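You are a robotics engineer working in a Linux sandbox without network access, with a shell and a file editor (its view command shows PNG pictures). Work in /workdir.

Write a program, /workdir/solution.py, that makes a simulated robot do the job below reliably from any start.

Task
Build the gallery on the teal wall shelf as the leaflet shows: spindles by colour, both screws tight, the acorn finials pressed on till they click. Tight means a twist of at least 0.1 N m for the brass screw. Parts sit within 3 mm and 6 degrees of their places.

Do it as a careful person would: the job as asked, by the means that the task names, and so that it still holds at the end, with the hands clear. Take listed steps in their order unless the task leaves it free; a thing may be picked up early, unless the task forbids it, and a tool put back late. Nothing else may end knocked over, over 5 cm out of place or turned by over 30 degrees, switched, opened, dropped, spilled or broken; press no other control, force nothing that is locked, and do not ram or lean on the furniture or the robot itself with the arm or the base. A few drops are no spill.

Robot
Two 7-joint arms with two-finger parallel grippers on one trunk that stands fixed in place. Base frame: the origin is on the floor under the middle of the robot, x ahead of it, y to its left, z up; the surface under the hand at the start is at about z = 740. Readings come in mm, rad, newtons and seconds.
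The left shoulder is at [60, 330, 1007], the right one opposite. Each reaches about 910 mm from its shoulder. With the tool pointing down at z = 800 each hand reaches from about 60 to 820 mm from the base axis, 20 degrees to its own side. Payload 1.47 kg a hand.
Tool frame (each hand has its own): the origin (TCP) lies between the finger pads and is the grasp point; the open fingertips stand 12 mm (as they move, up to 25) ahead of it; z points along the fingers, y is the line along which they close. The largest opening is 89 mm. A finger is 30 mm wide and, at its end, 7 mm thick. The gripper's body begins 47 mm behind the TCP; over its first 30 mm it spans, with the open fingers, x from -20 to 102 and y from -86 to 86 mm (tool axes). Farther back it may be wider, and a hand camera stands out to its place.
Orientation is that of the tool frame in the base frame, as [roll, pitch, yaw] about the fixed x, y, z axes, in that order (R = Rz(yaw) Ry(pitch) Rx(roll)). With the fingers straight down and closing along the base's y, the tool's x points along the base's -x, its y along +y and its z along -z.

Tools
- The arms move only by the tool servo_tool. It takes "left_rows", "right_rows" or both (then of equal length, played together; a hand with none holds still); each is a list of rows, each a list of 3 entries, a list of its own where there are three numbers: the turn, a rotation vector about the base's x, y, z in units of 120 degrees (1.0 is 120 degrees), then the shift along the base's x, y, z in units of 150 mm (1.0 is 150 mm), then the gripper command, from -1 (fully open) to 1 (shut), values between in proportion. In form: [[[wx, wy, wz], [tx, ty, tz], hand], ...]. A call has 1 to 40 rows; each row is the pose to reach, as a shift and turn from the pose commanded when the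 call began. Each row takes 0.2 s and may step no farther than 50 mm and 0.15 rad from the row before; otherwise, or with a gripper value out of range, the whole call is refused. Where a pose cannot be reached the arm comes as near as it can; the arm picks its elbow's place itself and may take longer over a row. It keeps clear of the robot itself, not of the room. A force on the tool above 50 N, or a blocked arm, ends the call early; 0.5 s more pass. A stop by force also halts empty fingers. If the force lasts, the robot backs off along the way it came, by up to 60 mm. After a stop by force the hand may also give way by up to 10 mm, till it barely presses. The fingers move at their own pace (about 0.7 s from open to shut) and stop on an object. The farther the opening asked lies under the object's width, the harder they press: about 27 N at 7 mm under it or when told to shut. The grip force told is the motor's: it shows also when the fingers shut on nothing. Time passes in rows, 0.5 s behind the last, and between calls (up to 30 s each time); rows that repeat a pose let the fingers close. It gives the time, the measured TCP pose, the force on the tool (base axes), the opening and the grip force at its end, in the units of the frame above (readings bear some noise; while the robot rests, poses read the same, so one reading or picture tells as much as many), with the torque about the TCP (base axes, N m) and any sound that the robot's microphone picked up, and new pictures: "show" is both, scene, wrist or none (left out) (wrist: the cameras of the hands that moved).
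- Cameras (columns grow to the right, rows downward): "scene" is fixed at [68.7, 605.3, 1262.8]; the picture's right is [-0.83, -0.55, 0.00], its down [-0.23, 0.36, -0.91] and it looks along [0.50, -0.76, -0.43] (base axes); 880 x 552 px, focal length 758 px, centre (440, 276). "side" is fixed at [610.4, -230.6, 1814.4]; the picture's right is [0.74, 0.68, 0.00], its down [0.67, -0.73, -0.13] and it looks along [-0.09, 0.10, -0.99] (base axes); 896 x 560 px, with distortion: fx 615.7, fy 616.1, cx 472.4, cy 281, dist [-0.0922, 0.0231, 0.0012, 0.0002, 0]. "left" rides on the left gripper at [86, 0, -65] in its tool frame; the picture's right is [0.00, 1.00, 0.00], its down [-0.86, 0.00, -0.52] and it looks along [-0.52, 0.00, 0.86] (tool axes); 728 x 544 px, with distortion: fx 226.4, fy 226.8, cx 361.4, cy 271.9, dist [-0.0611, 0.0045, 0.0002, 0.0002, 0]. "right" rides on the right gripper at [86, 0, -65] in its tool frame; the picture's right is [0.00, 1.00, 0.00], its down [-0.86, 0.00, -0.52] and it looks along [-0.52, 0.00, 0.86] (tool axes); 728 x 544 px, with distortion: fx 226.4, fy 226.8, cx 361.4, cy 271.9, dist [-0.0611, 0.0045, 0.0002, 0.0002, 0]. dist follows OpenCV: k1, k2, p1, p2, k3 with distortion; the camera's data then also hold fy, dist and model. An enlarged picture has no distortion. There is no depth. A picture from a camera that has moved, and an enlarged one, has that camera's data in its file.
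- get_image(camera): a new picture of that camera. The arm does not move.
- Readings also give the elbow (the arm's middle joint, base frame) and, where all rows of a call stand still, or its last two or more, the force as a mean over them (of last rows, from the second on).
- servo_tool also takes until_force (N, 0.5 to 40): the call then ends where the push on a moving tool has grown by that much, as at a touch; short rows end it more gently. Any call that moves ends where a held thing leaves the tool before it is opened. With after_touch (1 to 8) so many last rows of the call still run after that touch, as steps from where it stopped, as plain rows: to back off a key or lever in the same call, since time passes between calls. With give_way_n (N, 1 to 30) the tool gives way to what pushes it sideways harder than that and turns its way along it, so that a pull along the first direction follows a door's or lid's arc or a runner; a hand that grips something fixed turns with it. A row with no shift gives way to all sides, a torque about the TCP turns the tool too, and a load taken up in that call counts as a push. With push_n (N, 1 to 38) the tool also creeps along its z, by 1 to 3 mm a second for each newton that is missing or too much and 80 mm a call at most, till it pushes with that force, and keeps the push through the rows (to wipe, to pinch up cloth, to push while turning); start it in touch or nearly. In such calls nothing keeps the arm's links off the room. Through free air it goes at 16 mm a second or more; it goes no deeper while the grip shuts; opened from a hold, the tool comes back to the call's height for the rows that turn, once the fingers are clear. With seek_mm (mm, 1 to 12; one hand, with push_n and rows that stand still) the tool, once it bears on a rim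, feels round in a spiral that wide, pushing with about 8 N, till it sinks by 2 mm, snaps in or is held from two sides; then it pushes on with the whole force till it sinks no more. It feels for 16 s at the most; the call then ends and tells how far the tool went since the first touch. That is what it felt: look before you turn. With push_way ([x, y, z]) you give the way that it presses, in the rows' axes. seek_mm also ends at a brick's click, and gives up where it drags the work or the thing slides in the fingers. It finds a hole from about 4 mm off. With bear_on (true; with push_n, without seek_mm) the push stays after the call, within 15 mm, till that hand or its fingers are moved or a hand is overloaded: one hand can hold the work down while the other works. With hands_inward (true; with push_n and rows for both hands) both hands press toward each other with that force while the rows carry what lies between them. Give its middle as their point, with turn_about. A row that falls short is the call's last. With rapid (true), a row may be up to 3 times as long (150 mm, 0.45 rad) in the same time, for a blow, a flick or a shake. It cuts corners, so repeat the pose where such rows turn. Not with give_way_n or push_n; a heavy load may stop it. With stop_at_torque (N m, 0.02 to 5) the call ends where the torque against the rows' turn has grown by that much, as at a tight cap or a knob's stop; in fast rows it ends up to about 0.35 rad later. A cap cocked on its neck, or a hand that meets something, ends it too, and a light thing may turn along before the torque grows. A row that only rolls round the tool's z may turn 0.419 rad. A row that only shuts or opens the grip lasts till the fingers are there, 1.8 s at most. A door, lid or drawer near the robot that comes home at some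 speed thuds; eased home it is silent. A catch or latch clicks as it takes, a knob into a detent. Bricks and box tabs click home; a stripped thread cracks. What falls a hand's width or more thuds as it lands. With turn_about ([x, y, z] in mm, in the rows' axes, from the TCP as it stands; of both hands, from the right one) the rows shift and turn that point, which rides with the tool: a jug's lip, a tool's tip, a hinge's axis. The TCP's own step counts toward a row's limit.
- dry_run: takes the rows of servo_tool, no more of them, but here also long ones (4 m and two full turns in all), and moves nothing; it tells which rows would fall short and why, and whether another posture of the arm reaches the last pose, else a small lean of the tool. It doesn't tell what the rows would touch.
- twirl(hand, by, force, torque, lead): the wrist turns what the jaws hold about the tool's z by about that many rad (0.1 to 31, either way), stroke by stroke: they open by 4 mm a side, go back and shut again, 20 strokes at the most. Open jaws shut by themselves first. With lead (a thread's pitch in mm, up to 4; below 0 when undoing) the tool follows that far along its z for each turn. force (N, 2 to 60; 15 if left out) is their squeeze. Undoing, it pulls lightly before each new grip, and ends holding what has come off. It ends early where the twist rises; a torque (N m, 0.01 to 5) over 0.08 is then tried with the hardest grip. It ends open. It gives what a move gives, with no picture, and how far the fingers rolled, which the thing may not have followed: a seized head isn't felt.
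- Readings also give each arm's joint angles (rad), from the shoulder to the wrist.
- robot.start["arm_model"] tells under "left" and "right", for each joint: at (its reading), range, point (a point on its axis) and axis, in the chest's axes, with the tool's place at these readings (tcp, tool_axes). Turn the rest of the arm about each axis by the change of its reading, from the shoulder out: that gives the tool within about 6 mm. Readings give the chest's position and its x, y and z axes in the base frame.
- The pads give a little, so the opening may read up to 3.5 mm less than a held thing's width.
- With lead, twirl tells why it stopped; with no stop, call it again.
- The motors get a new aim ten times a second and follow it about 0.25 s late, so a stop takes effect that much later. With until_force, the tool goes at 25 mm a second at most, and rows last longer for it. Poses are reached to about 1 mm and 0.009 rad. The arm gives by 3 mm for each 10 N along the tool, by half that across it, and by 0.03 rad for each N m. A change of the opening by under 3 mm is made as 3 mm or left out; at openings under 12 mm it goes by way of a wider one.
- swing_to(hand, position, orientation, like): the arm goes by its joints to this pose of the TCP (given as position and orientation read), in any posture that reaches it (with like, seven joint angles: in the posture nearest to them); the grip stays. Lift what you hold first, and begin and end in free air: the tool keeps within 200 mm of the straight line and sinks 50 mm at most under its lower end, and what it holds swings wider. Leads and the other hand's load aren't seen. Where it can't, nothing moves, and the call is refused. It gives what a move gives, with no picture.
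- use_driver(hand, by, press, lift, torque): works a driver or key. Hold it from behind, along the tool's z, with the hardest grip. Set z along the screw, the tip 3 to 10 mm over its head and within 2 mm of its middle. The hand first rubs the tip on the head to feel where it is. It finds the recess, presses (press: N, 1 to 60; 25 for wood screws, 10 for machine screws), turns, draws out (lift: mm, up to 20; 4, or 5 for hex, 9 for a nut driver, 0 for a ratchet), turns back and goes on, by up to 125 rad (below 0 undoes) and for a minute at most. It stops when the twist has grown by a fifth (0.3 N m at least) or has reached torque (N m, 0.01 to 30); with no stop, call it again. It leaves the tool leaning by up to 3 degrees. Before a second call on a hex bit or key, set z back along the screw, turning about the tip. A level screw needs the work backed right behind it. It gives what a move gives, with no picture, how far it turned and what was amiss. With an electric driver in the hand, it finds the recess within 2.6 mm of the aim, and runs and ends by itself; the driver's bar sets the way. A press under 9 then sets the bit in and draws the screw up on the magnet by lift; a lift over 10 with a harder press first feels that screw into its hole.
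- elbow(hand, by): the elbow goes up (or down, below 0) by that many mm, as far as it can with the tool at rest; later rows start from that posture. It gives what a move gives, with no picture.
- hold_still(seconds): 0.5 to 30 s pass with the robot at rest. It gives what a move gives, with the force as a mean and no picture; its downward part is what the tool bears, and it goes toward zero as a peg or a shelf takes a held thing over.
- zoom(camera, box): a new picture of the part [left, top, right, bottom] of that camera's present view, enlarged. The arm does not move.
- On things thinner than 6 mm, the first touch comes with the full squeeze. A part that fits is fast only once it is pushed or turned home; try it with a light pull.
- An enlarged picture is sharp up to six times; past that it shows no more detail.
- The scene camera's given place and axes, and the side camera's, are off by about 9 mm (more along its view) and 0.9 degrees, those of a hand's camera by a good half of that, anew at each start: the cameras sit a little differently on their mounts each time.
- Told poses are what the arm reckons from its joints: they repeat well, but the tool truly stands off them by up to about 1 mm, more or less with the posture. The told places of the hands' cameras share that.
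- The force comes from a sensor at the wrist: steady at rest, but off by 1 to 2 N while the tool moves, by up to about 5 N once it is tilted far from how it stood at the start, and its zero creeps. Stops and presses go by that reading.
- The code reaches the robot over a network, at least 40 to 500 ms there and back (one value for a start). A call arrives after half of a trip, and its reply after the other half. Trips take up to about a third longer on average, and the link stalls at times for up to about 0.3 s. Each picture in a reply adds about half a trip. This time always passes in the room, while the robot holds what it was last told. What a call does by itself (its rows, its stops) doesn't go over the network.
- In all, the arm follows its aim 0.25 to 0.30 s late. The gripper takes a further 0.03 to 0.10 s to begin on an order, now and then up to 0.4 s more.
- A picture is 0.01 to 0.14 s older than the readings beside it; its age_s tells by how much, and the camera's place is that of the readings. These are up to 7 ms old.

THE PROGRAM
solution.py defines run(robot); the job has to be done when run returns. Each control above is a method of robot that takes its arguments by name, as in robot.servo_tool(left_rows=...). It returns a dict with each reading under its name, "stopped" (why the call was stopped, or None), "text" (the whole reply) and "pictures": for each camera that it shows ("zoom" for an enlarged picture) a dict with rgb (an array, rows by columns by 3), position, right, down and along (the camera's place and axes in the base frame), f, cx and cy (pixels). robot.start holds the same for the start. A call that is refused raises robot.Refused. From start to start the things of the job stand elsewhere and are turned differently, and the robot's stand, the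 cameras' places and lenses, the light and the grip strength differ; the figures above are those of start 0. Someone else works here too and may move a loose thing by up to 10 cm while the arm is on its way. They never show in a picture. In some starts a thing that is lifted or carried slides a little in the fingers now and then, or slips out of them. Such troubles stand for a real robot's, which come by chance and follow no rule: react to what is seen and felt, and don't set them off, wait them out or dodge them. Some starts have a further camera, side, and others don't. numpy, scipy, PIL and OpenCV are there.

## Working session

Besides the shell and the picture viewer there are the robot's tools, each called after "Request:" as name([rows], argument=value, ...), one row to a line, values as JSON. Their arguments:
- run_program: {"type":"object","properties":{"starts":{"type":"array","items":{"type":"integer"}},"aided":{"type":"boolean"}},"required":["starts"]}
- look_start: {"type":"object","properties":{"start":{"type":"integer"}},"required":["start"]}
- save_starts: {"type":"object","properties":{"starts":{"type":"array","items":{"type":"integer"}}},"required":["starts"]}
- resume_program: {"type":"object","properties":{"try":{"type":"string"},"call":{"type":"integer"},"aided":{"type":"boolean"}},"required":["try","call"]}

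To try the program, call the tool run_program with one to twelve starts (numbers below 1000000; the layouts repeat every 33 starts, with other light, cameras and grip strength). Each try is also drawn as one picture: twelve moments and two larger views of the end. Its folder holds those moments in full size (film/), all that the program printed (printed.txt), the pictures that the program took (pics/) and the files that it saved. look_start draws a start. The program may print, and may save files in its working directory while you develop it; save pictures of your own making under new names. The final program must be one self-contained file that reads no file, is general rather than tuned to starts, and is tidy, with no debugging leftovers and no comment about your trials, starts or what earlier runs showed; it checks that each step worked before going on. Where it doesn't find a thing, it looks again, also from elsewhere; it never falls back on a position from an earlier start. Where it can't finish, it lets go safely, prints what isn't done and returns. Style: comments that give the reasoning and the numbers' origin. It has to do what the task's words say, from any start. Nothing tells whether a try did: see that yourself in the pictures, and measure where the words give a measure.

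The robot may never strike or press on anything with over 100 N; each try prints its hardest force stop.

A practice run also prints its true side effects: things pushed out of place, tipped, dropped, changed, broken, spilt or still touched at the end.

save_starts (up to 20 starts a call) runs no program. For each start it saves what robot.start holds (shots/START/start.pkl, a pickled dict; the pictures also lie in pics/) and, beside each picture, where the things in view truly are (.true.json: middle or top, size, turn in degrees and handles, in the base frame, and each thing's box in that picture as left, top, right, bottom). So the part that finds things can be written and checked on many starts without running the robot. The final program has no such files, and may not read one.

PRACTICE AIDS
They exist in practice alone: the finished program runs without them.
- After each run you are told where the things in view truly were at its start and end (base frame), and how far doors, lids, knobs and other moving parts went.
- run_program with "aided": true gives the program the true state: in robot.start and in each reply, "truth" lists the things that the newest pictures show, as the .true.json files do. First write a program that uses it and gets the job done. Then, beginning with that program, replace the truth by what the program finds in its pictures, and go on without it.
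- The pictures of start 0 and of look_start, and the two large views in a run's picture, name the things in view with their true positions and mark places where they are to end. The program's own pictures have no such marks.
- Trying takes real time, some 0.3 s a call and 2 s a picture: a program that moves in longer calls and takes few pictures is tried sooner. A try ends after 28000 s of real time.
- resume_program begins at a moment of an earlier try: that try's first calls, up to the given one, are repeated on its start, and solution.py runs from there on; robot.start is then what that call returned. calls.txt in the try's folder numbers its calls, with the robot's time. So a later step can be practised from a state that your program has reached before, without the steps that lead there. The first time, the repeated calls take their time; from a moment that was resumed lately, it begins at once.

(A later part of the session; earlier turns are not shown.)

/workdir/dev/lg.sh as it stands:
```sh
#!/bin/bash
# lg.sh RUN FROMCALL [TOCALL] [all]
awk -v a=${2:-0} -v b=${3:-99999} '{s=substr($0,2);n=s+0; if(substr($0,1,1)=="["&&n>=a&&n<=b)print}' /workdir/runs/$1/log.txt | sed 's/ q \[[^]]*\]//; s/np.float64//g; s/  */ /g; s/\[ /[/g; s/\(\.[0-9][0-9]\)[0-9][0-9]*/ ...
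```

Request:
run_program(starts=[54,57,59,60,75,32,66,77,78,80,81,82], aided=false)

```text
start 54: the program ran to its end; ended at 1943 s after 921 calls; force stops 0; side effects: none; picture: runs/029_start54/film.png
truly, at the start (base frame, mm): china ferrule middle [353.0, 30.0, 747.0], turned -107.0 degrees; blue spindle middle [465.0, 367.0, 796.0], turned -90.0 degrees; china ferrule middle [535.0, -307.0, 756.0], turned -116.0 degrees; orange spindle middle [535.0, 397.0, 796.0], turned -90.0 degrees; china ferrule middle [586.0, -323.0, 756.0], turned -155.0 degrees; yellow spindle middle [465.0, 422.0, 796.0], turned -90.0 degrees; china ferrule middle [371.0, -157.0, 756.0], turned -24.0 degrees; orange spindle middle [465.0, 312.0, 796.0], turned -90.0 degrees; china ferrule middle [478.0, -303.0, 756.0], turned -113.0 degrees; blue spindle middle [535.0, 342.0, 796.0], turned -90.0 degrees; oak gallery rail middle [414.0, 135.0, 757.0], turned 96.0 degrees; square post middle [722.0, 364.0, 757.0], turned 129.0 degrees; square post middle [491.0, 227.0, 791.0], turned -5.0 degrees; brass screw middle [518.0, -136.0, 753.0], turned 32.0 degrees; acorn finial middle [562.0, -237.0, 759.0], turned 77.0 degrees; brass screw middle [612.0, -190.0, 753.0], turned 107.0 degrees
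truly, at the end (base frame, mm): china ferrule middle [558.0, -15.0, 773.0], turned 151.0 degrees; blue spindle middle [559.0, -15.0, 800.0], turned 166.0 degrees; china ferrule middle [559.0, 162.0, 773.0], turned 55.0 degrees; orange spindle middle [559.0, 117.0, 800.0], turned -77.0 degrees; china ferrule middle [558.0, 73.0, 773.0], turned -91.0 degrees; yellow spindle middle [559.0, 73.0, 800.0], turned -170.0 degrees; china ferrule middle [559.0, 117.0, 773.0], turned 24.0 degrees; orange spindle middle [559.0, 29.0, 800.0], turned 18.0 degrees; china ferrule middle [559.0, 29.0, 773.0], turned 33.0 degrees; blue spindle middle [559.0, 161.0, 800.0], turned 124.0 degrees; oak gallery rail middle [559.0, 73.0, 847.0], turned -90.0 degrees; square post middle [558.0, -62.0, 796.0], turned 86.0 degrees; square post middle [559.0, 208.0, 796.0], turned -3.0 degrees; brass screw middle [558.0, -62.0, 845.0], turned -115.0 degrees; acorn finial middle [559.0, 208.0, 870.0], turned -29.0 degrees; brass screw middle [559.0, 208.0, 845.0], turned 61.0 degrees
Setback: the right hand did not arrive: stopped in row 1 (right hand): the held thing left the tool; the commanded pose is now the measured one
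Setback: no grip takes a finial to its place
The gallery is built.

start 57: the program ran to its end; ended at 1006 s after 611 calls; force stops 0; side effects: none; picture: runs/029_start57/film.png
truly, at the start (base frame, mm): china ferrule middle [532.0, 11.0, 756.0], turned -154.0 degrees; blue spindle middle [615.0, 267.0, 796.0], turned -90.0 degrees; china ferrule middle [696.0, -460.0, 747.0], turned 122.0 degrees; orange spindle middle [685.0, 297.0, 796.0], turned -90.0 degrees; china ferrule middle [618.0, -422.0, 756.0], turned -118.0 degrees; yellow spindle middle [615.0, 322.0, 796.0], turned -90.0 degrees; china ferrule middle [645.0, -61.0, 756.0], turned 136.0 degrees; orange spindle middle [615.0, 212.0, 796.0], turned -90.0 degrees; china ferrule middle [593.0, -358.0, 756.0], turned -31.0 degrees; blue spindle middle [685.0, 242.0, 796.0], turned -90.0 degrees; oak gallery rail middle [595.0, -28.0, 757.0], turned -90.0 degrees; square post middle [722.0, 174.0, 791.0], turned 134.0 degrees; square post middle [657.0, 186.0, 791.0], turned 28.0 degrees; brass screw middle [869.0, -219.0, 744.0], turned 60.0 degrees; acorn finial middle [721.0, -397.0, 759.0], turned -126.0 degrees; brass screw middle [762.0, -261.0, 753.0], turned -2.0 degrees
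truly, at the end (base frame, mm): china ferrule middle [709.0, 60.0, 773.0], turned -167.0 degrees; blue spindle middle [708.0, 60.0, 800.0], turned -59.0 degrees; china ferrule middle [709.0, -27.0, 773.0], turned 153.0 degrees; orange spindle middle [709.0, -72.0, 800.0], turned -135.0 degrees; china ferrule middle [709.0, -116.0, 773.0], turned 106.0 degrees; yellow spindle middle [709.0, -28.0, 800.0], turned 153.0 degrees; china ferrule middle [709.0, 16.0, 773.0], turned 167.0 degrees; orange spindle middle [709.0, 16.0, 800.0], turned -161.0 degrees; china ferrule middle [709.0, -72.0, 773.0], turned -120.0 degrees; blue spindle middle [709.0, -116.0, 800.0], turned -137.0 degrees; oak gallery rail middle [709.0, -28.0, 847.0], turned -90.0 degrees; square post middle [708.0, -163.0, 796.0], turned 91.0 degrees; square post middle [709.0, 107.0, 796.0], turned 0.0 degrees; brass screw middle [866.0, -218.0, 744.0], turned 56.0 degrees; acorn finial middle [721.0, -397.0, 759.0], turned -126.0 degrees; brass screw middle [708.0, -163.0, 851.0], turned 166.0 degrees
Setback: no free way for the right hand
Setback: no grip on the screw has room
Setback: no free way for the right hand
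Setback: no free way for the right hand
Setback: no free way for the right hand
Setback: the fingers did not get the screw
Setback: the fingers did not get the screw
Setback: the fingers did not get the screw
Setback: no grip on the screw has room
Setback: no screw is found that can be gripped
Not done: put in the screws; run the screws down; tighten the screws with the screwdriver; put on the finials; press the finials till they click.

start 59: the program ran to its end; ended at 1621 s after 844 calls; force stops 0; side effects: none; picture: runs/029_start59/film.png
truly, at the start (base frame, mm): china ferrule middle [562.0, -302.0, 756.0], turned 51.0 degrees; blue spindle middle [615.0, 367.0, 796.0], turned -90.0 degrees; china ferrule middle [528.0, 66.0, 756.0], turned 110.0 degrees; orange spindle middle [685.0, 397.0, 796.0], turned -90.0 degrees; china ferrule middle [522.0, -225.0, 756.0], turned 11.0 degrees; yellow spindle middle [615.0, 422.0, 796.0], turned -90.0 degrees; china ferrule middle [504.0, -63.0, 747.0], turned 180.0 degrees; orange spindle middle [615.0, 312.0, 796.0], turned -90.0 degrees; china ferrule middle [860.0, -77.0, 752.0], turned -78.0 degrees; blue spindle middle [685.0, 342.0, 796.0], turned -90.0 degrees; oak gallery rail middle [609.0, 32.0, 757.0], turned -104.0 degrees; square post middle [531.0, 439.0, 791.0], turned 45.0 degrees; square post middle [678.0, 510.0, 782.0], turned -119.0 degrees; brass screw middle [765.0, -185.0, 753.0], turned -94.0 degrees; acorn finial middle [656.0, -249.0, 759.0], turned 42.0 degrees; brass screw middle [720.0, -198.0, 762.0], turned -90.0 degrees
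truly, at the end (base frame, mm): china ferrule middle [709.0, 73.0, 773.0], turned -170.0 degrees; blue spindle middle [709.0, 160.0, 800.0], turned 154.0 degrees; china ferrule middle [709.0, 117.0, 773.0], turned 50.0 degrees; orange spindle middle [709.0, 29.0, 800.0], turned 178.0 degrees; china ferrule middle [709.0, 29.0, 773.0], turned 160.0 degrees; yellow spindle middle [709.0, 73.0, 800.0], turned 80.0 degrees; china ferrule middle [709.0, 160.0, 773.0], turned -69.0 degrees; orange spindle middle [709.0, 117.0, 800.0], turned 79.0 degrees; china ferrule middle [709.0, -15.0, 773.0], turned -121.0 degrees; blue spindle middle [709.0, -15.0, 800.0], turned -137.0 degrees; oak gallery rail middle [709.0, 73.0, 847.0], turned -90.0 degrees; square post middle [709.0, 208.0, 796.0], turned 87.0 degrees; square post middle [709.0, -62.0, 796.0], turned -93.0 degrees; brass screw middle [709.0, 208.0, 845.0], turned 164.0 degrees; acorn finial middle [710.0, 208.0, 870.0], turned 104.0 degrees; brass screw middle [709.0, -62.0, 845.0], turned -116.0 degrees
Setback: the right hand did not arrive: out of reach
Setback: the right hand did not arrive: out of reach
The gallery is built.

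start 60: the program ran to its end; ended at 721 s after 337 calls; force stops 0; side effects: none; picture: runs/029_start60/film.png
truly, at the start (base frame, mm): china ferrule middle [648.0, -115.0, 756.0], turned -113.0 degrees; blue spindle middle [615.0, 267.0, 796.0], turned -90.0 degrees; china ferrule middle [583.0, -459.0, 747.0], turned -106.0 degrees; orange spindle middle [685.0, 297.0, 796.0], turned -90.0 degrees; china ferrule middle [501.0, -178.0, 747.0], turned -116.0 degrees; yellow spindle middle [615.0, 322.0, 796.0], turned -90.0 degrees; china ferrule middle [562.0, -208.0, 756.0], turned -159.0 degrees; orange spindle middle [615.0, 212.0, 796.0], turned -90.0 degrees; china ferrule middle [757.0, -242.0, 756.0], turned -107.0 degrees; blue spindle middle [685.0, 242.0, 796.0], turned -90.0 degrees; oak gallery rail middle [595.0, -28.0, 757.0], turned -90.0 degrees; square post middle [882.0, 93.0, 777.0], turned 82.0 degrees; square post middle [653.0, 386.0, 782.0], turned 150.0 degrees; brass screw middle [655.0, -246.0, 753.0], turned -64.0 degrees; acorn finial middle [624.0, -456.0, 750.0], turned 165.0 degrees; brass screw middle [715.0, -344.0, 753.0], turned 3.0 degrees
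truly, at the end (base frame, mm): china ferrule middle [648.0, -115.0, 756.0], turned -113.0 degrees; blue spindle middle [615.0, 267.0, 796.0], turned -90.0 degrees; china ferrule middle [583.0, -459.0, 747.0], turned -106.0 degrees; orange spindle middle [685.0, 297.0, 796.0], turned -90.0 degrees; china ferrule middle [501.0, -178.0, 747.0], turned -116.0 degrees; yellow spindle middle [615.0, 322.0, 796.0], turned -90.0 degrees; china ferrule middle [562.0, -208.0, 756.0], turned -159.0 degrees; orange spindle middle [615.0, 212.0, 796.0], turned -90.0 degrees; china ferrule middle [757.0, -242.0, 756.0], turned -107.0 degrees; blue spindle middle [685.0, 242.0, 796.0], turned -90.0 degrees; oak gallery rail middle [595.0, -28.0, 757.0], turned -90.0 degrees; square post middle [882.0, 93.0, 777.0], turned 82.0 degrees; square post middle [709.0, 107.0, 796.0], turned 90.0 degrees; brass screw middle [655.0, -246.0, 753.0], turned -64.0 degrees; acorn finial middle [624.0, -456.0, 750.0], turned 165.0 degrees; brass screw middle [715.0, -344.0, 753.0], turned 3.0 degrees
Setback: the post is not where it was
Setback: no grip on the post has room
Setback: no post is found that can be gripped
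Setback: no post is found that can be gripped
Setback: no post is found that can be gripped
Setback: no post is found that can be gripped
Setback: no post is found that can be gripped
Setback: no post is found that can be gripped
Setback: no post is found that can be gripped
Setback: no post is found that can be gripped
Not done: put in the posts; put in the ferrules; put in the spindles; check the spindles; put on the rail; put in the screws; run the screws down; tighten the screws with the screwdriver; put on the finials; press the finials till they click.

start 75: the program ran to its end; ended at 1462 s after 785 calls; force stops 0; side effects: none; picture: runs/029_start75/film.png
truly, at the start (base frame, mm): china ferrule middle [444.0, -336.0, 752.0], turned 37.0 degrees; blue spindle middle [515.0, 367.0, 796.0], turned -90.0 degrees; china ferrule middle [534.0, -298.0, 756.0], turned -140.0 degrees; orange spindle middle [585.0, 397.0, 796.0], turned -90.0 degrees; china ferrule middle [673.0, -191.0, 756.0], turned 130.0 degrees; yellow spindle middle [515.0, 422.0, 796.0], turned -90.0 degrees; china ferrule middle [556.0, 63.0, 756.0], turned 77.0 degrees; orange spindle middle [515.0, 312.0, 796.0], turned -90.0 degrees; china ferrule middle [514.0, -15.0, 756.0], turned 134.0 degrees; blue spindle middle [585.0, 342.0, 796.0], turned -90.0 degrees; oak gallery rail middle [473.0, 86.0, 757.0], turned -90.0 degrees; square post middle [553.0, 459.0, 791.0], turned 13.0 degrees; square post middle [632.0, 288.0, 791.0], turned -136.0 degrees; brass screw middle [764.0, -161.0, 744.0], turned -157.0 degrees; acorn finial middle [605.0, -263.0, 763.0], turned -90.0 degrees; brass screw middle [620.0, -198.0, 762.0], turned -90.0 degrees
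truly, at the end (base frame, mm): china ferrule middle [609.0, 161.0, 773.0], turned -160.0 degrees; blue spindle middle [609.0, -16.0, 800.0], turned -87.0 degrees; china ferrule middle [608.0, -15.0, 773.0], turned 25.0 degrees; orange spindle middle [609.0, 29.0, 800.0], turned -65.0 degrees; china ferrule middle [609.0, 29.0, 773.0], turned -177.0 degrees; yellow spindle middle [609.0, 73.0, 800.0], turned -112.0 degrees; china ferrule middle [609.0, 116.0, 773.0], turned -29.0 degrees; orange spindle middle [610.0, 116.0, 800.0], turned -57.0 degrees; china ferrule middle [609.0, 73.0, 773.0], turned 38.0 degrees; blue spindle middle [610.0, 160.0, 800.0], turned -3.0 degrees; oak gallery rail middle [609.0, 72.0, 847.0], turned 90.0 degrees; square post middle [609.0, 207.0, 796.0], turned -3.0 degrees; square post middle [609.0, -63.0, 796.0], turned 177.0 degrees; brass screw middle [609.0, 207.0, 845.0], turned 44.0 degrees; acorn finial middle [609.0, -63.0, 870.0], turned 174.0 degrees; brass screw middle [609.0, -63.0, 845.0], turned -106.0 degrees
The gallery is built.

start 32: the program ran to its end; ended at 1480 s after 781 calls; force stops 0; side effects: none; picture: runs/029_start32/film.png
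truly, at the start (base frame, mm): china ferrule middle [704.0, -280.0, 756.0], turned -115.0 degrees; blue spindle middle [565.0, 217.0, 796.0], turned -90.0 degrees; china ferrule middle [722.0, -323.0, 756.0], turned -3.0 degrees; orange spindle middle [635.0, 247.0, 796.0], turned -90.0 degrees; china ferrule middle [478.0, -221.0, 756.0], turned -76.0 degrees; yellow spindle middle [565.0, 272.0, 796.0], turned -90.0 degrees; china ferrule middle [667.0, -390.0, 756.0], turned 156.0 degrees; orange spindle middle [565.0, 162.0, 796.0], turned -90.0 degrees; china ferrule middle [480.0, -176.0, 756.0], turned -93.0 degrees; blue spindle middle [635.0, 192.0, 796.0], turned -90.0 degrees; oak gallery rail middle [569.0, -85.0, 757.0], turned -91.0 degrees; square post middle [501.0, 186.0, 791.0], turned 132.0 degrees; square post middle [585.0, 113.0, 791.0], turned 60.0 degrees; brass screw middle [664.0, -266.0, 753.0], turned -106.0 degrees; acorn finial middle [663.0, -445.0, 759.0], turned -176.0 degrees; brass screw middle [587.0, -354.0, 753.0], turned -105.0 degrees
truly, at the end (base frame, mm): china ferrule middle [660.0, 10.0, 773.0], turned 157.0 degrees; blue spindle middle [660.0, 10.0, 800.0], turned 103.0 degrees; china ferrule middle [660.0, -33.0, 773.0], turned -35.0 degrees; orange spindle middle [660.0, -33.0, 800.0], turned -110.0 degrees; china ferrule middle [660.0, -77.0, 773.0], turned 131.0 degrees; yellow spindle middle [659.0, -77.0, 800.0], turned -173.0 degrees; china ferrule middle [659.0, -165.0, 773.0], turned -24.0 degrees; orange spindle middle [659.0, -121.0, 800.0], turned -136.0 degrees; china ferrule middle [659.0, -121.0, 773.0], turned -76.0 degrees; blue spindle middle [659.0, -165.0, 800.0], turned -36.0 degrees; oak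 gallery rail middle [660.0, -77.0, 847.0], turned -90.0 degrees; square post middle [659.0, -212.0, 796.0], turned -4.0 degrees; square post middle [660.0, 58.0, 797.0], turned 86.0 degrees; brass screw middle [660.0, 58.0, 845.0], turned 148.0 degrees; acorn finial middle [660.0, -212.0, 870.0], turned 166.0 degrees; brass screw middle [659.0, -212.0, 845.0], turned 178.0 degrees
The gallery is built.

start 66: the program ran to its end; ended at 1826 s after 908 calls; force stops 0; side effects: none; picture: runs/029_start66/film.png
truly, at the start (base frame, mm): china ferrule middle [351.0, -122.0, 747.0], turned 119.0 degrees; blue spindle middle [465.0, 167.0, 796.0], turned -90.0 degrees; china ferrule middle [458.0, -439.0, 756.0], turned -36.0 degrees; orange spindle middle [535.0, 197.0, 796.0], turned -90.0 degrees; china ferrule middle [513.0, -405.0, 756.0], turned -167.0 degrees; yellow spindle middle [465.0, 222.0, 796.0], turned -90.0 degrees; china ferrule middle [380.0, -465.0, 756.0], turned 88.0 degrees; orange spindle middle [465.0, 112.0, 796.0], turned -90.0 degrees; china ferrule middle [360.0, -224.0, 752.0], turned -40.0 degrees; blue spindle middle [535.0, 142.0, 796.0], turned -90.0 degrees; oak gallery rail middle [440.0, -183.0, 757.0], turned 78.0 degrees; square post middle [539.0, 256.0, 791.0], turned -53.0 degrees; square post middle [688.0, 76.0, 791.0], turned 80.0 degrees; brass screw middle [609.0, -340.0, 753.0], turned -83.0 degrees; acorn finial middle [532.0, -553.0, 750.0], turned -176.0 degrees; brass screw middle [518.0, -449.0, 753.0], turned -68.0 degrees
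truly, at the end (base frame, mm): china ferrule middle [559.0, -215.0, 773.0], turned -148.0 degrees; blue spindle middle [560.0, -40.0, 800.0], turned -137.0 degrees; china ferrule middle [559.0, -172.0, 773.0], turned -67.0 degrees; orange spindle middle [560.0, -84.0, 800.0], turned -35.0 degrees; china ferrule middle [559.0, -128.0, 773.0], turned -118.0 degrees; yellow spindle middle [559.0, -128.0, 800.0], turned -23.0 degrees; china ferrule middle [559.0, -85.0, 773.0], turned 171.0 degrees; orange spindle middle [559.0, -172.0, 800.0], turned -108.0 degrees; china ferrule middle [560.0, -40.0, 773.0], turned -126.0 degrees; blue spindle middle [559.0, -216.0, 800.0], turned -59.0 degrees; oak gallery rail middle [559.0, -128.0, 847.0], turned -90.0 degrees; square post middle [559.0, 7.0, 796.0], turned 176.0 degrees; square post middle [558.0, -263.0, 796.0], turned -94.0 degrees; brass screw middle [559.0, 7.0, 845.0], turned 95.0 degrees; acorn finial middle [560.0, 7.0, 870.0], turned 54.0 degrees; brass screw middle [558.0, -263.0, 845.0], turned -161.0 degrees
The gallery is built.

start 77: the program ran to its end; ended at 1700 s after 823 calls; force stops 0; side effects: none; picture: runs/029_start77/film.png
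truly, at the start (base frame, mm): china ferrule middle [766.0, -223.0, 747.0], turned 54.0 degrees; blue spindle middle [515.0, 167.0, 796.0], turned -90.0 degrees; china ferrule middle [582.0, -377.0, 756.0], turned -108.0 degrees; orange spindle middle [585.0, 197.0, 796.0], turned -90.0 degrees; china ferrule middle [536.0, -488.0, 756.0], turned -152.0 degrees; yellow spindle middle [515.0, 222.0, 796.0], turned -90.0 degrees; china ferrule middle [401.0, -376.0, 747.0], turned -19.0 degrees; orange spindle middle [515.0, 112.0, 796.0], turned -90.0 degrees; china ferrule middle [410.0, -436.0, 750.0], turned -97.0 degrees; blue spindle middle [585.0, 142.0, 796.0], turned -90.0 degrees; oak gallery rail middle [477.0, -167.0, 757.0], turned 116.0 degrees; square post middle [530.0, 267.0, 791.0], turned 174.0 degrees; square post middle [761.0, 70.0, 782.0], turned -15.0 degrees; brass screw middle [568.0, -341.0, 753.0], turned -95.0 degrees; acorn finial middle [531.0, -398.0, 759.0], turned -147.0 degrees; brass screw middle [664.0, -383.0, 753.0], turned -33.0 degrees
truly, at the end (base frame, mm): china ferrule middle [609.0, -128.0, 773.0], turned -56.0 degrees; blue spindle middle [610.0, -40.0, 800.0], turned -20.0 degrees; china ferrule middle [609.0, -171.0, 773.0], turned 109.0 degrees; orange spindle middle [609.0, -84.0, 800.0], turned -165.0 degrees; china ferrule middle [608.0, -216.0, 773.0], turned -154.0 degrees; yellow spindle middle [609.0, -128.0, 800.0], turned -145.0 degrees; china ferrule middle [610.0, -84.0, 773.0], turned 171.0 degrees; orange spindle middle [609.0, -172.0, 800.0], turned -47.0 degrees; china ferrule middle [610.0, -39.0, 773.0], turned -77.0 degrees; blue spindle middle [609.0, -216.0, 800.0], turned 133.0 degrees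; oak gallery rail middle [609.0, -128.0, 847.0], turned 90.0 degrees; square post middle [610.0, 7.0, 796.0], turned -93.0 degrees; square post middle [609.0, -263.0, 796.0], turned 87.0 degrees; brass screw middle [609.0, -263.0, 845.0], turned -155.0 degrees; acorn finial middle [608.0, -263.0, 870.0], turned -179.0 degrees; brass screw middle [610.0, 7.0, 845.0], turned 99.0 degrees
The gallery is built.

start 78: the program ran to its end; ended at 2172 s after 960 calls; force stops 0; side effects: none; picture: runs/029_start78/film.png
truly, at the start (base frame, mm): china ferrule middle [814.0, -60.0, 747.0], turned -118.0 degrees; blue spindle middle [565.0, 267.0, 796.0], turned -90.0 degrees; china ferrule middle [482.0, -324.0, 756.0], turned 167.0 degrees; orange spindle middle [635.0, 297.0, 796.0], turned -90.0 degrees; china ferrule middle [711.0, -246.0, 756.0], turned -148.0 degrees; yellow spindle middle [565.0, 322.0, 796.0], turned -90.0 degrees; china ferrule middle [637.0, -459.0, 747.0], turned 167.0 degrees; orange spindle middle [565.0, 212.0, 796.0], turned -90.0 degrees; china ferrule middle [470.0, -435.0, 752.0], turned 49.0 degrees; blue spindle middle [635.0, 242.0, 796.0], turned -90.0 degrees; oak gallery rail middle [547.0, -62.0, 757.0], turned -65.0 degrees; square post middle [495.0, 333.0, 791.0], turned -60.0 degrees; square post middle [773.0, 291.0, 791.0], turned 41.0 degrees; brass screw middle [616.0, -247.0, 753.0], turned 86.0 degrees; acorn finial middle [639.0, -359.0, 759.0], turned -177.0 degrees; brass screw middle [670.0, -298.0, 762.0], turned -90.0 degrees
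truly, at the end (base frame, mm): china ferrule middle [660.0, 59.0, 773.0], turned -21.0 degrees; blue spindle middle [660.0, 59.0, 800.0], turned 170.0 degrees; china ferrule middle [659.0, -29.0, 773.0], turned -145.0 degrees; orange spindle middle [659.0, -73.0, 800.0], turned -169.0 degrees; china ferrule middle [659.0, -117.0, 773.0], turned -55.0 degrees; yellow spindle middle [659.0, -29.0, 800.0], turned 125.0 degrees; china ferrule middle [659.0, -73.0, 773.0], turned -29.0 degrees; orange spindle middle [659.0, 15.0, 800.0], turned -69.0 degrees; china ferrule middle [660.0, 15.0, 773.0], turned 176.0 degrees; blue spindle middle [659.0, -117.0, 800.0], turned -72.0 degrees; oak gallery rail middle [659.0, -29.0, 847.0], turned -90.0 degrees; square post middle [660.0, 106.0, 796.0], turned 87.0 degrees; square post middle [659.0, -164.0, 796.0], turned 87.0 degrees; brass screw middle [660.0, 106.0, 845.0], turned 142.0 degrees; acorn finial middle [660.0, 106.0, 870.0], turned 91.0 degrees; brass screw middle [659.0, -164.0, 845.0], turned 177.0 degrees
Setback: the ferrule is not under the fingers
Setback: the fingers did not get the ferrule
Setback: no grip on the ferrule has room
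The gallery is built.

start 80: the program ran to its end; ended at 1715 s after 912 calls; force stops 0; side effects: none; picture: runs/029_start80/film.png
truly, at the start (base frame, mm): china ferrule middle [434.0, -418.0, 756.0], turned 138.0 degrees; blue spindle middle [515.0, 217.0, 796.0], turned -90.0 degrees; china ferrule middle [514.0, -389.0, 756.0], turned -10.0 degrees; orange spindle middle [585.0, 247.0, 796.0], turned -90.0 degrees; china ferrule middle [430.0, -150.0, 756.0], turned -123.0 degrees; yellow spindle middle [515.0, 272.0, 796.0], turned -90.0 degrees; china ferrule middle [462.0, -516.0, 747.0], turned 132.0 degrees; orange spindle middle [515.0, 162.0, 796.0], turned -90.0 degrees; china ferrule middle [421.0, -281.0, 756.0], turned 65.0 degrees; blue spindle middle [585.0, 192.0, 796.0], turned -90.0 degrees; oak gallery rail middle [491.0, -37.0, 757.0], turned 95.0 degrees; square post middle [619.0, 310.0, 791.0], turned 140.0 degrees; square post middle [765.0, -125.0, 782.0], turned 156.0 degrees; brass screw middle [546.0, -313.0, 753.0], turned -118.0 degrees; acorn finial middle [543.0, -449.0, 759.0], turned -173.0 degrees; brass screw middle [651.0, -385.0, 753.0], turned 18.0 degrees
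truly, at the end (base frame, mm): china ferrule middle [610.0, 11.0, 773.0], turned 18.0 degrees; blue spindle middle [609.0, -166.0, 800.0], turned 148.0 degrees; china ferrule middle [610.0, -166.0, 773.0], turned -166.0 degrees; orange spindle middle [610.0, -34.0, 800.0], turned -112.0 degrees; china ferrule middle [609.0, -78.0, 773.0], turned 96.0 degrees; yellow spindle middle [609.0, -78.0, 800.0], turned -119.0 degrees; china ferrule middle [610.0, -34.0, 773.0], turned -101.0 degrees; orange spindle middle [609.0, -122.0, 800.0], turned -104.0 degrees; china ferrule middle [609.0, -122.0, 773.0], turned 6.0 degrees; blue spindle middle [610.0, 10.0, 800.0], turned 179.0 degrees; oak gallery rail middle [609.0, -77.0, 847.0], turned 90.0 degrees; square post middle [610.0, 57.0, 796.0], turned 176.0 degrees; square post middle [609.0, -213.0, 796.0], turned -93.0 degrees; brass screw middle [609.0, -213.0, 845.0], turned -139.0 degrees; acorn finial middle [609.0, -212.0, 870.0], turned -164.0 degrees; brass screw middle [610.0, 57.0, 845.0], turned 88.0 degrees
Setback: the ferrule is not under the fingers
Setback: the ferrule is not where it was
The gallery is built.

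start 81: the program ran to its end; ended at 1469 s after 852 calls; force stops 0; side effects: none; picture: runs/029_start81/film.png
truly, at the start (base frame, mm): china ferrule middle [429.0, -250.0, 756.0], turned -169.0 degrees; blue spindle middle [515.0, 267.0, 796.0], turned -90.0 degrees; china ferrule middle [640.0, -456.0, 747.0], turned 51.0 degrees; orange spindle middle [585.0, 297.0, 796.0], turned -90.0 degrees; china ferrule middle [580.0, -462.0, 747.0], turned 9.0 degrees; yellow spindle middle [515.0, 322.0, 796.0], turned -90.0 degrees; china ferrule middle [566.0, -218.0, 756.0], turned 93.0 degrees; orange spindle middle [515.0, 212.0, 796.0], turned -90.0 degrees; china ferrule middle [474.0, -319.0, 756.0], turned -81.0 degrees; blue spindle middle [585.0, 242.0, 796.0], turned -90.0 degrees; oak gallery rail middle [489.0, 16.0, 757.0], turned -103.0 degrees; square post middle [802.0, 214.0, 751.0], turned -142.0 degrees; square post middle [721.0, 265.0, 791.0], turned -62.0 degrees; brass screw middle [541.0, -286.0, 753.0], turned -116.0 degrees; acorn finial middle [587.0, -406.0, 759.0], turned 88.0 degrees; brass screw middle [656.0, -304.0, 753.0], turned 19.0 degrees
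truly, at the end (base frame, mm): china ferrule middle [609.0, 17.0, 773.0], turned -166.0 degrees; blue spindle middle [609.0, -115.0, 800.0], turned -79.0 degrees; china ferrule middle [609.0, -115.0, 773.0], turned -95.0 degrees; orange spindle middle [609.0, 17.0, 800.0], turned -106.0 degrees; china ferrule middle [609.0, -71.0, 773.0], turned 161.0 degrees; yellow spindle middle [609.0, -27.0, 800.0], turned 7.0 degrees; china ferrule middle [609.0, -27.0, 773.0], turned -103.0 degrees; orange spindle middle [609.0, -71.0, 800.0], turned 160.0 degrees; china ferrule middle [610.0, 61.0, 773.0], turned 162.0 degrees; blue spindle middle [609.0, 61.0, 800.0], turned -55.0 degrees; oak gallery rail middle [609.0, -27.0, 847.0], turned -90.0 degrees; square post middle [608.0, -162.0, 796.0], turned -93.0 degrees; square post middle [609.0, 108.0, 796.0], turned -92.0 degrees; brass screw middle [608.0, -162.0, 845.0], turned 70.0 degrees; acorn finial middle [609.0, -162.0, 870.0], turned 179.0 degrees; brass screw middle [609.0, 108.0, 845.0], turned 55.0 degrees
Setback: the ferrule is not under the fingers
The gallery is built.

start 82: the program ran to its end; ended at 1560 s after 915 calls; force stops 0; side effects: none; picture: runs/029_start82/film.png
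truly, at the start (base frame, mm): china ferrule middle [537.0, -260.0, 756.0], turned 60.0 degrees; blue spindle middle [515.0, 167.0, 796.0], turned -90.0 degrees; china ferrule middle [439.0, -217.0, 756.0], turned -71.0 degrees; orange spindle middle [585.0, 197.0, 796.0], turned -90.0 degrees; china ferrule middle [616.0, -567.0, 747.0], turned 144.0 degrees; yellow spindle middle [515.0, 222.0, 796.0], turned -90.0 degrees; china ferrule middle [583.0, -346.0, 756.0], turned 57.0 degrees; orange spindle middle [515.0, 112.0, 796.0], turned -90.0 degrees; china ferrule middle [540.0, -120.0, 756.0], turned 176.0 degrees; blue spindle middle [585.0, 142.0, 796.0], turned -90.0 degrees; oak gallery rail middle [495.0, -128.0, 757.0], turned -90.0 degrees; square post middle [404.0, 62.0, 782.0], turned 4.0 degrees; square post middle [625.0, 185.0, 791.0], turned 65.0 degrees; brass screw middle [669.0, -352.0, 753.0], turned -29.0 degrees; acorn finial middle [563.0, -452.0, 759.0], turned 110.0 degrees; brass screw middle [679.0, -400.0, 753.0], turned 79.0 degrees
truly, at the end (base frame, mm): china ferrule middle [609.0, -215.0, 773.0], turned -15.0 degrees; blue spindle middle [610.0, -39.0, 800.0], turned -71.0 degrees; china ferrule middle [610.0, -84.0, 773.0], turned 57.0 degrees; orange spindle middle [610.0, -84.0, 800.0], turned -77.0 degrees; china ferrule middle [610.0, -39.0, 773.0], turned 24.0 degrees; yellow spindle middle [610.0, -127.0, 800.0], turned -61.0 degrees; china ferrule middle [609.0, -171.0, 773.0], turned 27.0 degrees; orange spindle middle [609.0, -171.0, 800.0], turned -56.0 degrees; china ferrule middle [609.0, -127.0, 773.0], turned 89.0 degrees; blue spindle middle [609.0, -215.0, 800.0], turned -118.0 degrees; oak gallery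 rail middle [609.0, -128.0, 847.0], turned -90.0 degrees; square post middle [609.0, -262.0, 796.0], turned -3.0 degrees; square post middle [610.0, 8.0, 796.0], turned 87.0 degrees; brass screw middle [610.0, 8.0, 845.0], turned 107.0 degrees; acorn finial middle [610.0, 7.0, 870.0], turned 72.0 degrees; brass screw middle [609.0, -262.0, 845.0], turned -144.0 degrees
Setback: a part has slipped out of the right hand
The gallery is built.
```

```bash
cd /workdir; grep -l leant runs/029*/log.txt; W=200 dev/lg.sh 029_start60 74 140 | cut -c1-200
```

```text
74 CHECKPOINT 74 0 cpu 48
79 second look post [653.12 385.23 783.12] 5.4 -> post [653.1 385.48 783.15] [-0. -0. 1.] 5.5 [1. 138.6 0.76]
79 inspect post [653.1 385.48 783.15] [-0. -0. 1.] [1. 138.6 0.76] moved [-0.16 0.53 0.02]
79 plan left Hold 0.8 [653.04 385.39 818.04] yaw 60 tilt 0 34 -> [708.19 106.5 754.68] yaw 0 tilt 0
83 approach [652.97 385.26 783.02] [-0. 0. 1.] 0.99 0.49
84 l sv 6 {'until_force': 4} p [653.4 385.9 817.7] yaw 60 tilt 0 w 34.4 0.0 F [0. -0.2 -0.1] T [0.02 -0.01 0.01] 
85 picked [-0.99 -0.07 77.65] [0. -0. -1.] [0. -0.1 0.3]
92 held 0.97 [0.13 -0.05 -0. ] [0.1 -0.01 0.07]
92 seat [1. 345.43] [0.2 -0. -0.07] [0.36 0.53 -2.1 ]
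94 l sv 12 {'until_force': 10} p [708.7 106.4 844.3] yaw 0 tilt 0 w 22.1 28.3 F [0.8 0.6 -0.9] T [-0.07 -0.39 -0.01] STOP7 force 
94 peck 0 [-0.27 -0.1 12.06] [0.8 0.6 -0.9]
96 l sv 10 {'until_force': 10} p [709.9 106.8 846.1] yaw -0 tilt 0 w 22.1 28.0 F [-0.5 0.1 0.2] T [-0.02 -0.04 0. ] STOP6 force 
96 peck 1 [0.93 0.3 13.86] [-0.5 0.1 0.2]
98 l sv 11 {'until_force': 10} p [709.2 106.2 832.3] yaw -0 tilt 0 w 22.1 27.6 F [-3.7 1.5 8.4] T [0.05 0.17 0. ] 
98 peck 2 [0.23 -0.3 0.06] [-3.7 1.5 8.4]
100 held 0.84 [-0. -0. 0.01] [-0.04 0.06 0.18]
100 INSERTED post [0.37 -0.42 0.05] [-3.4 1.6 8.3] 0
104 seat [1. 183.23] [0.97 0.21 -0.05] [-0.23 0.3 -3.81]
104 SEATED? post 1.00 [0.12 -0.43 0.4 ] [-0.05 0.15 -0.28]
104 CHECKPOINT 104 1 cpu 55
111 leaning? screw 0.90 3.5 ('screw', array([655.25, -246.59, 754.26]), array([-0.99, -0.02, 0.13]), '0.89 3.5')
111 second look screw [655.16 -246.71 754.05] 3.0 -> screw [655.2 -246.57 754.02] [-0.99 -0.02 0.12] 3.5 [0.9 105.68 0.71]
113 second look ferrule [703.46 -436. 752.63] 0.0 -> ferrule [704.52 -435.47 752.66] [-0.03 -0.72 0.69] 0.0 [0.69 93.45 0. ]
115 leaning? post 0.14 0.0 None
115 second look post [712.71 -264.77 775.51] 0.0 -> post [712.62 -264.78 775.51] [0.09 -1. -0. ] 0.0 [0.14 223.6 0. ]
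117 leaning? ferrule 0.41 0.1 None
117 second look ferrule [798.78 -436.91 752.57] 0.1 -> ferrule [800.11 -436.22 752.58] [-0.05 -0.67 0.74] 0.1 [0.41 78.22 0.63]
119 leaning? ferrule 0.43 0.1 None
119 second look ferrule [798.38 -437.09 752.58] 0.1 -> ferrule [799.99 -436.03 752.58] [-0.03 -0.68 0.73] 0.1 [0.43 78.88 0.62]
121 leaning? ferrule 0.67 0.6 ('post', array([539.36, -194.88, 789.09]), array([-0.62, 0.13, -0.77]), '0.49 0.1')
121 second look ferrule [515.22 -204.28 747.68] 0.1 -> ferrule [513.72 -204.23 752.57] [-0.68 -0.03 0.73] 0.6 [0.67 99.98 0.27]
123 leaning? post 0.37 0.0 None
123 second look post [719.53 -286.29 775.51] 0.1 -> post [719.71 -286.17 775.52] [-0.03 1. 0. ] 0.0 [0.37 239.3 0.01]
123 TROUBLE the post is not where it was 
123 CHECKPOINT 123 1 cpu 74
128 leaning? screw 0.88 3.1 ('screw', array([654.82, -246.42, 754.35]), array([-0.99, -0.02, 0.14]), '0.87 3.0')
128 second look screw [655.08 -246.53 754.02] 2.9 -> screw [654.78 -246.41 754.01] [-0.99 -0.02 0.12] 3.1 [0.88 104.61 0.65]
130 leaning? ferrule 0.60 0.3 ('post', array([528.7 , -189.33, 780.07]), array([-0.61, 0.15, -0.78]), '0.44 0.1')
130 second look ferrule [512.52 -204.07 752.56] 0.8 -> ferrule [512.58 -204.09 752.57] [-0.66 -0.01 0.75] 0.3 [0.6 96.85 0.27]
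132 leaning? ferrule 0.33 0.0 ('post', array([492.69, -258.12, 758.77]), array([-0.99, -0.15, -0.08]), '0.14 0.0')
132 second look ferrule [512.7 -253.51 752.57] 0.2 -> ferrule [513.79 -252.85 747.68] [-0. 0. 1.] 0.0 [0.33 100.13 0.05]
134 leaning? ferrule 0.27 0.0 ('post', array([528.67, -196.82, 779.99]), array([-0.61, 0.15, -0.78]), '0.48 0.0')
134 second look ferrule [485.75 -218.06 751.68] 0.2 -> ferrule [485.51 -222.2 751.68] [-0.97 0.24 0. ] 0.0 [0.27 114.88 0.25]
136 leaning? ferrule 0.30 0.0 ('post', array([520.2 , -255.68, 776.12]), array([-0.75, -0.02, -0.66]), '0.44 0.0')
136 second look ferrule [485.35 -257.72 747.68] 0.0 -> ferrule [485.78 -253.77 751.68] [0.99 -0.14 -0. ] 0.0 [0.3 92.59 0.02]
136 search post [711.38 -268.06 775.51] 0
```

```bash
cd /workdir; W=170 dev/lg.sh 029_start57 515 611 all | grep -v "view " | cut -c1-170 | head -150
```

```text
516 second look screw [868.56 -220.55 743.78] 2.1 -> screw [868.78 -219.86 744.33] [-0.92 0.38 0.12] 5.0 [1. 98.89 0.86]
517 r sv 1 p [817.1 -248.7 874.3] yaw 30 tilt 19 w 12.9 0.1 F [-0.3 -0.1 -0.9] T [0.01 -0.08 -0.01] 
521 leaning? screw 0.84 2.9 ('screw', array([868.62, -220.37, 745.16]), array([-0.91, 0.39, 0.12]), '0.80 2.6')
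521 second look screw [868.88 -219.93 744.33] 2.6 -> screw [868.77 -219.9 744.32] [-0.92 0.38 0.12] 2.9 [0.84 97.88 0.74]
523 leaning? screw 0.80 2.5 ('screw', array([868.84, -219.84, 745.15]), array([-0.92, 0.38, 0.12]), '0.79 2.4')
523 second look screw [868.77 -219.9 744.32] 2.9 -> screw [868.79 -219.82 744.3 ] [-0.92 0.38 0.12] 2.5 [0.8 98.64 0.73]
523 inspect screw [868.79 -219.82 744.3 ] [-0.92 0.38 0.12] [0.8 98.64 0.73] moved [0.01 0.03 -0.03]
523 plan right Hold 25.7 [863.08 -221.1 770.64] yaw 157 tilt -23 13.0 -> [572.68 -3.62 751.7 ] yaw 180 tilt -23
524 r sv 1 p [817.2 -248.8 874.7] yaw 30 tilt 19 w 12.9 0.0 F [-0.2 0. -0.7] T [0. -0.06 -0.01] 
524 TROUBLE no free way for the right hand 
524 CHECKPOINT 524 14 cpu 201
525 r sv 1 p [817.2 -248.7 874.7] yaw 30 tilt 19 w 12.9 0.1 F [-0.1 -0.3 -0.7] T [0.06 -0.05 0.01] 
529 leaning? screw 0.90 3.8 ('screw', array([868.8 , -219.93, 744.71]), array([-0.92, 0.38, 0.13]), '0.80 2.4')
529 second look screw [868.55 -220.78 744.3 ] 1.7 -> screw [868.77 -219.99 744.28] [-0.92 0.38 0.12] 3.8 [0.9 97.88 0.8 ]
531 leaning? screw 0.86 3.2 ('screw', array([868.59, -220.43, 744.71]), array([-0.91, 0.39, 0.13]), '0.80 2.6')
531 second look screw [868.77 -219.99 744.28] 3.8 -> screw [868.78 -219.98 744.27] [-0.92 0.38 0.12] 3.2 [0.86 98.32 0.76]
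531 inspect screw [868.78 -219.98 744.27] [-0.92 0.38 0.12] [0.86 98.32 0.76] moved [-0.01 -0.16 -0.03]
531 plan right Hold 26.8 [863.07 -221.26 770.61] yaw 157 tilt -23 13.0 -> [565.98 7.99 751.7 ] yaw -120 tilt -23
532 r sv 1 p [817.2 -248.8 874.7] yaw 30 tilt 19 w 12.9 0.0 F [-0.2 -0.3 -0.7] T [0.06 -0.07 0.01] 
532 TROUBLE no free way for the right hand 
532 CHECKPOINT 532 14 cpu 211
533 r sv 1 p [817.2 -248.8 874.7] yaw 30 tilt 19 w 12.9 0.0 F [-0.3 -0.2 -0.7] T [0.04 -0.07 0. ] 
537 leaning? screw 0.80 2.6 ('screw', array([868.6 , -220.41, 744.71]), array([-0.91, 0.39, 0.13]), '0.80 2.6')
537 second look screw [868.58 -220.81 744.26] 1.9 -> screw [868.61 -220.39 744.34] [-0.91 0.39 0.12] 2.6 [0.8 98.05 0.78]
539 leaning? screw 0.84 2.8 ('screw', array([868.79, -219.93, 744.64]), array([-0.92, 0.38, 0.13]), '0.84 2.9')
539 second look screw [868.61 -220.39 744.34] 2.6 -> screw [868.8 -219.9 744.33] [-0.92 0.38 0.12] 2.8 [0.84 98.75 0.7 ]
539 inspect screw [868.8 -219.9 744.33] [-0.92 0.38 0.12] [0.84 98.75 0.7 ] moved [0.02 0.08 0.06]
539 plan right Hold 28.6 [863.08 -221.17 770.67] yaw 157 tilt -23 13.0 -> [570.88 -10.32 751.7 ] yaw 150 tilt -23
540 r sv 1 p [817.2 -248.8 874.7] yaw 30 tilt 19 w 12.9 0.0 F [-0.1 -0.4 -0.7] T [0.07 -0.05 0.01] 
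540 TROUBLE no free way for the right hand 
540 CHECKPOINT 540 14 cpu 221
541 r sv 1 p [815.7 -249.3 875.1] yaw 30 tilt 19 w 12.9 0.0 F [0. -0.6 -0.4] T [0.09 -0.03 0.02] 
545 second look screw [868.29 -220.6 744.33] 1.7 -> screw [868.46 -219.78 744.31] [-0.92 0.38 0.12] 4.9 [0.98 98.82 0.88]
547 second look screw [868.46 -219.78 744.31] 4.9 -> screw [868.4 -219.8 744.29] [-0.92 0.38 0.12] 4.7 [0.97 98.82 0.88]
547 inspect screw [868.4 -219.8 744.29] [-0.92 0.38 0.12] [0.97 98.82 0.88] moved [-0.4 0.1 -0.04]
547 plan right Hold 29.1 [864.23 -221.73 770.52] yaw 157 tilt -23 13.0 -> [559.28 9.78 751.7 ] yaw -90 tilt -23
548 r sv 1 p [815.6 -249.2 874.7] yaw 30 tilt 19 w 12.9 0.0 F [-0.3 -0.6 -0.4] T [0.09 -0.05 0.02] 
549 r sv 3 p [816.7 -249.2 946.2] yaw 30 tilt 19 w 12.9 0.0 F [-0.3 -0.4 -0.4] T [0.06 -0.08 0.01] 
550 r swing_to p [843.9 -224.3 946.2] yaw 156 tilt -23 w 12.9 0.0 F [-0.2 -0.5 -0.4] T [0.06 -0.06 0.04] 
551 r sv 5 p [865.1 -221.4 797.3] yaw 157 tilt -23 w 12.9 0.1 F [-0.4 -0.6 -0.7] T [0.07 -0.1 0.04] 
553 approach [867.56 -219.86 744.24] [-0.91 0.39 0.13] 0.98 0.96
554 r sv 4 {'until_force': 4} p [863.8 -221.9 770.4] yaw 156 tilt -23 w 12.9 0.1 F [-0.5 -0.4 -0.2] T [0.06 -0.09 0.03] 
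555 r sv 1 p [864. -222. 771.1] yaw 157 tilt -23 w 4.8 18.9 F [-0.1 -0.2 0.8] T [0.05 -0.08 0.03] 
556 r sv 1 p [863.7 -222. 770.2] yaw 157 tilt -23 w 12.9 0.0 F [-0.1 -0.4 -0.5] T [0.05 -0.04 0.03] 
557 r sv 1 p [864. -222.5 795.1] yaw 157 tilt -23 w 12.9 0.2 F [-0.2 -0.8 -0.4] T [0.1 -0.06 0.06] 
557 TROUBLE the fingers did not get the screw 
557 CHECKPOINT 557 14 cpu 230
558 r sv 5 p [844.3 -225.1 945.4] yaw 156 tilt -23 w 12.9 0.1 F [-0.4 -0.9 0.2] T [0.13 -0.05 0.06] 
559 r swing_to p [815.5 -248.9 945.4] yaw 30 tilt 19 w 12.9 0.0 F [-0.4 -0.5 -0.7] T [0.09 -0.09 0.01] 
560 r sv 3 p [815.9 -248.5 874.9] yaw 30 tilt 19 w 12.9 0.0 F [-0.2 -0.5 -0.8] T [0.09 -0.07 0.01] 
564 leaning? screw 0.83 2.7 ('screw', array([865.89, -220.14, 744.7 ]), array([-0.88, 0.45, 0.12]), '0.78 2.5')
564 second look screw [865.79 -220.53 744.24] 1.1 -> screw [866.06 -219.67 744.23] [-0.89 0.44 0.13] 2.7 [0.83 98.37 0.72]
566 second look screw [866.06 -219.67 744.23] 2.7 -> screw [866.01 -219.78 744.21] [-0.89 0.44 0.13] 5.1 [1. 98.36 0.88]
566 inspect screw [866.01 -219.78 744.21] [-0.89 0.44 0.13] [1. 98.36 0.88] moved [-1.55 0.08 -0.03]
566 plan right Hold 35.5 [863.44 -222.29 770.35] yaw 153 tilt -22 11.4 -> [552.58 7.99 751.7 ] yaw -60 tilt -23
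567 r sv 1 p [815.8 -248.7 874.5] yaw 30 tilt 19 w 10.8 0.1 F [-0.4 -0.4 -0.6] T [0.06 -0.08 0.01] 
568 r sv 1 p [815.1 -248.7 904.5] yaw 30 tilt 19 w 10.8 0.0 F [-0.4 -0.3 -0.7] T [0.05 -0.1 0. ] 
569 r sv 17 p [842.9 -225.1 905.5] yaw 152 tilt -22 w 10.8 0.1 F [-0.1 -0.4 -0.6] T [0.04 -0.05 0.02] 
570 r sv 4 p [863.1 -222.6 796. ] yaw 152 tilt -22 w 10.8 0.1 F [-0.4 -0.7 -0.7] T [0.07 -0.09 0.06] 
571 r sv 4 {'until_force': 4} p [862.9 -223. 769.5] yaw 152 tilt -22 w 10.8 0.0 F [-0.4 -0.3 -0.1] T [0.05 -0.09 0.03] STOP4 force 
572 r sv 1 p [862.9 -223. 769.5] yaw 152 tilt -22 w 10.8 0.1 F [-0.3 -0.4 -0.3] T [0.05 -0.09 0.03] 
573 r sv 1 p [862.9 -223. 769.5] yaw 152 tilt -22 w 4.8 19.2 F [-0.5 -0.6 -0.5] T [0.05 -0.1 0.04] 
574 r sv 1 p [863. -222.8 769.7] yaw 152 tilt -22 w 10.8 0.1 F [-0.3 -0.5 -0.7] T [0.05 -0.09 0.03] 
575 r sv 1 p [863.8 -221.7 796.3] yaw 153 tilt -22 w 10.8 0.0 F [-0.3 -0.4 -0.3] T [0.05 -0.06 0.03] 
575 TROUBLE the fingers did not get the screw 
575 CHECKPOINT 575 14 cpu 239
576 r sv 4 p [844. -224.9 905.3] yaw 153 tilt -22 w 10.8 0.1 F [0. -1. -0.5] T [0.11 -0.04 0.05] 
577 r sv 17 p [814.5 -249.8 905.7] yaw 30 tilt 19 w 10.8 0.1 F [-0.3 -0.4 -0.8] T [0.08 -0.07 0. ] 
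578 r sv 1 p [814.6 -248.6 874.4] yaw 30 tilt 19 w 10.8 0.1 F [-0.4 -0.7 -0.7] T [0.1 -0.08 0.01] 
582 second look screw [865.02 -220.35 744.21] 1.0 -> screw [865.25 -219.8 744.19] [-0.88 0.45 0.13] 5.2 [1. 98.38 0.91]
584 leaning? screw 0.86 3.2 ('screw', array([865.43, -219.56, 744.72]), array([-0.89, 0.44, 0.13]), '0.80 2.5')
584 second look screw [865.25 -219.8 744.19] 5.2 -> screw [865.38 -219.57 744.18] [-0.89 0.44 0.13] 3.2 [0.86 99.15 0.77]
584 inspect screw [865.38 -219.57 744.18] [-0.89 0.44 0.13] [0.86 99.15 0.77] moved [-0.63 0.21 -0.03]
584 plan right Hold 36.9 [862.78 -222.07 770.32] yaw 153 tilt -22 11.4 -> [565.98 -15.22 751.7 ] yaw 120 tilt -23
585 r sv 1 p [814.7 -248.9 874.7] yaw 30 tilt 19 w 10.8 0.0 F [-0.3 -0.7 -0.8] T [0.11 -0.09 0.02] 
586 r sv 1 p [815.2 -248.5 906.3] yaw 30 tilt 19 w 10.8 0.1 F [-0.5 -0.6 0. ] T [0.06 -0.08 -0.01] 
587 r sv 17 p [843.5 -224.9 906.4] yaw 153 tilt -22 w 10.8 0.0 F [0. -1. -0.4] T [0.11 -0.03 0.04] 
588 r sv 4 p [862.7 -221.6 796.2] yaw 153 tilt -22 w 10.8 0.0 F [-0.4 -0.8 -0.8] T [0.1 -0.1 0.04] 
589 r sv 4 {'until_force': 4} p [863. -221.8 770.3] yaw 153 tilt -22 w 10.8 0.1 F [-0.2 -0.5 -0.7] T [0.05 -0.08 0.03] 
590 r sv 1 p [862.9 -221.9 770.3] yaw 153 tilt -22 w 4.8 19.5 F [-0.3 -0.5 -0.7] T [0.05 -0.09 0.03] 
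591 r sv 1 p [863. -221.9 770.3] yaw 153 tilt -22 w 10.8 0.0 F [-0.2 -0.5 -0.8] T [0.05 -0.08 0.02] 
592 r sv 1 p [862.5 -221.8 793.3] yaw 153 tilt -22 w 10.8 0.0 F [-0.6 -0.6 -0.7] T [0.07 -0.12 0.05] 
592 TROUBLE the fingers did not get the screw 
592 CHECKPOINT 592 14 cpu 249
593 r sv 5 p [843.5 -224.7 944.3] yaw 153 tilt -22 w 10.8 0.1 F [-0.7 -0.5 -1. ] T [0.05 -0.14 0.04] 
594 r swing_to p [812.9 -249.3 942.6] yaw 30 tilt 19 w 10.8 0.0 F [-0.2 -0.6 -0.7] T [0.09 -0.05 0.01] 
595 r sv 2 p [814. -248.9 874.5] yaw 30 tilt 19 w 10.8 0.0 F [0.1 -0.7 -0.1] T [0.12 -0.02 0.04] 
599 leaning? screw 0.81 2.8 ('screw', array([865.32, -219.42, 744.71]), array([-0.88, 0.45, 0.13]), '0.78 2.5')
599 second look screw [865.37 -219.8 744.18] 1.2 -> screw [865.29 -219.38 744.17] [-0.88 0.45 0.13] 2.8 [0.81 98.76 0.81]
601 leaning? screw 0.80 2.5 ('screw', array([865.64, -218.98, 744.7 ]), array([-0.89, 0.44, 0.13]), '0.86 3.2')
601 second look screw [865.29 -219.38 744.17] 2.8 -> screw [865.38 -219.39 744.16] [-0.88 0.45 0.13] 2.5 [0.8 98.88 0.76]
601 inspect screw [865.38 -219.39 744.16] [-0.88 0.45 0.13] [0.8 98.88 0.76] moved [-0. 0.18 -0.02]
601 TROUBLE no grip on the screw has room 
601 CHECKPOINT 601 14 cpu 258
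602 r sv 1 p [813.4 -248.5 864.7] yaw 30 tilt 19 w 10.8 0.1 F [-0.2 -0.8 -0.5] T [0.12 -0.06 0.02] 
606 second look screw [865.41 -220.03 744.16] 1.2 -> screw [865.55 -219.35 744.13] [-0.88 0.45 0.13] 5.0 [1. 97.76 0.87]
606 TROUBLE no screw is found that can be gripped 
606 CHECKPOINT 606 14 cpu 266
607 r sv 19 p [290.5 -619.4 1027.9] yaw -60 tilt 0 w 10.8 0.0 F [0.1 -0.6 -0.8] T [0.08 0.01 -0.01] 
```

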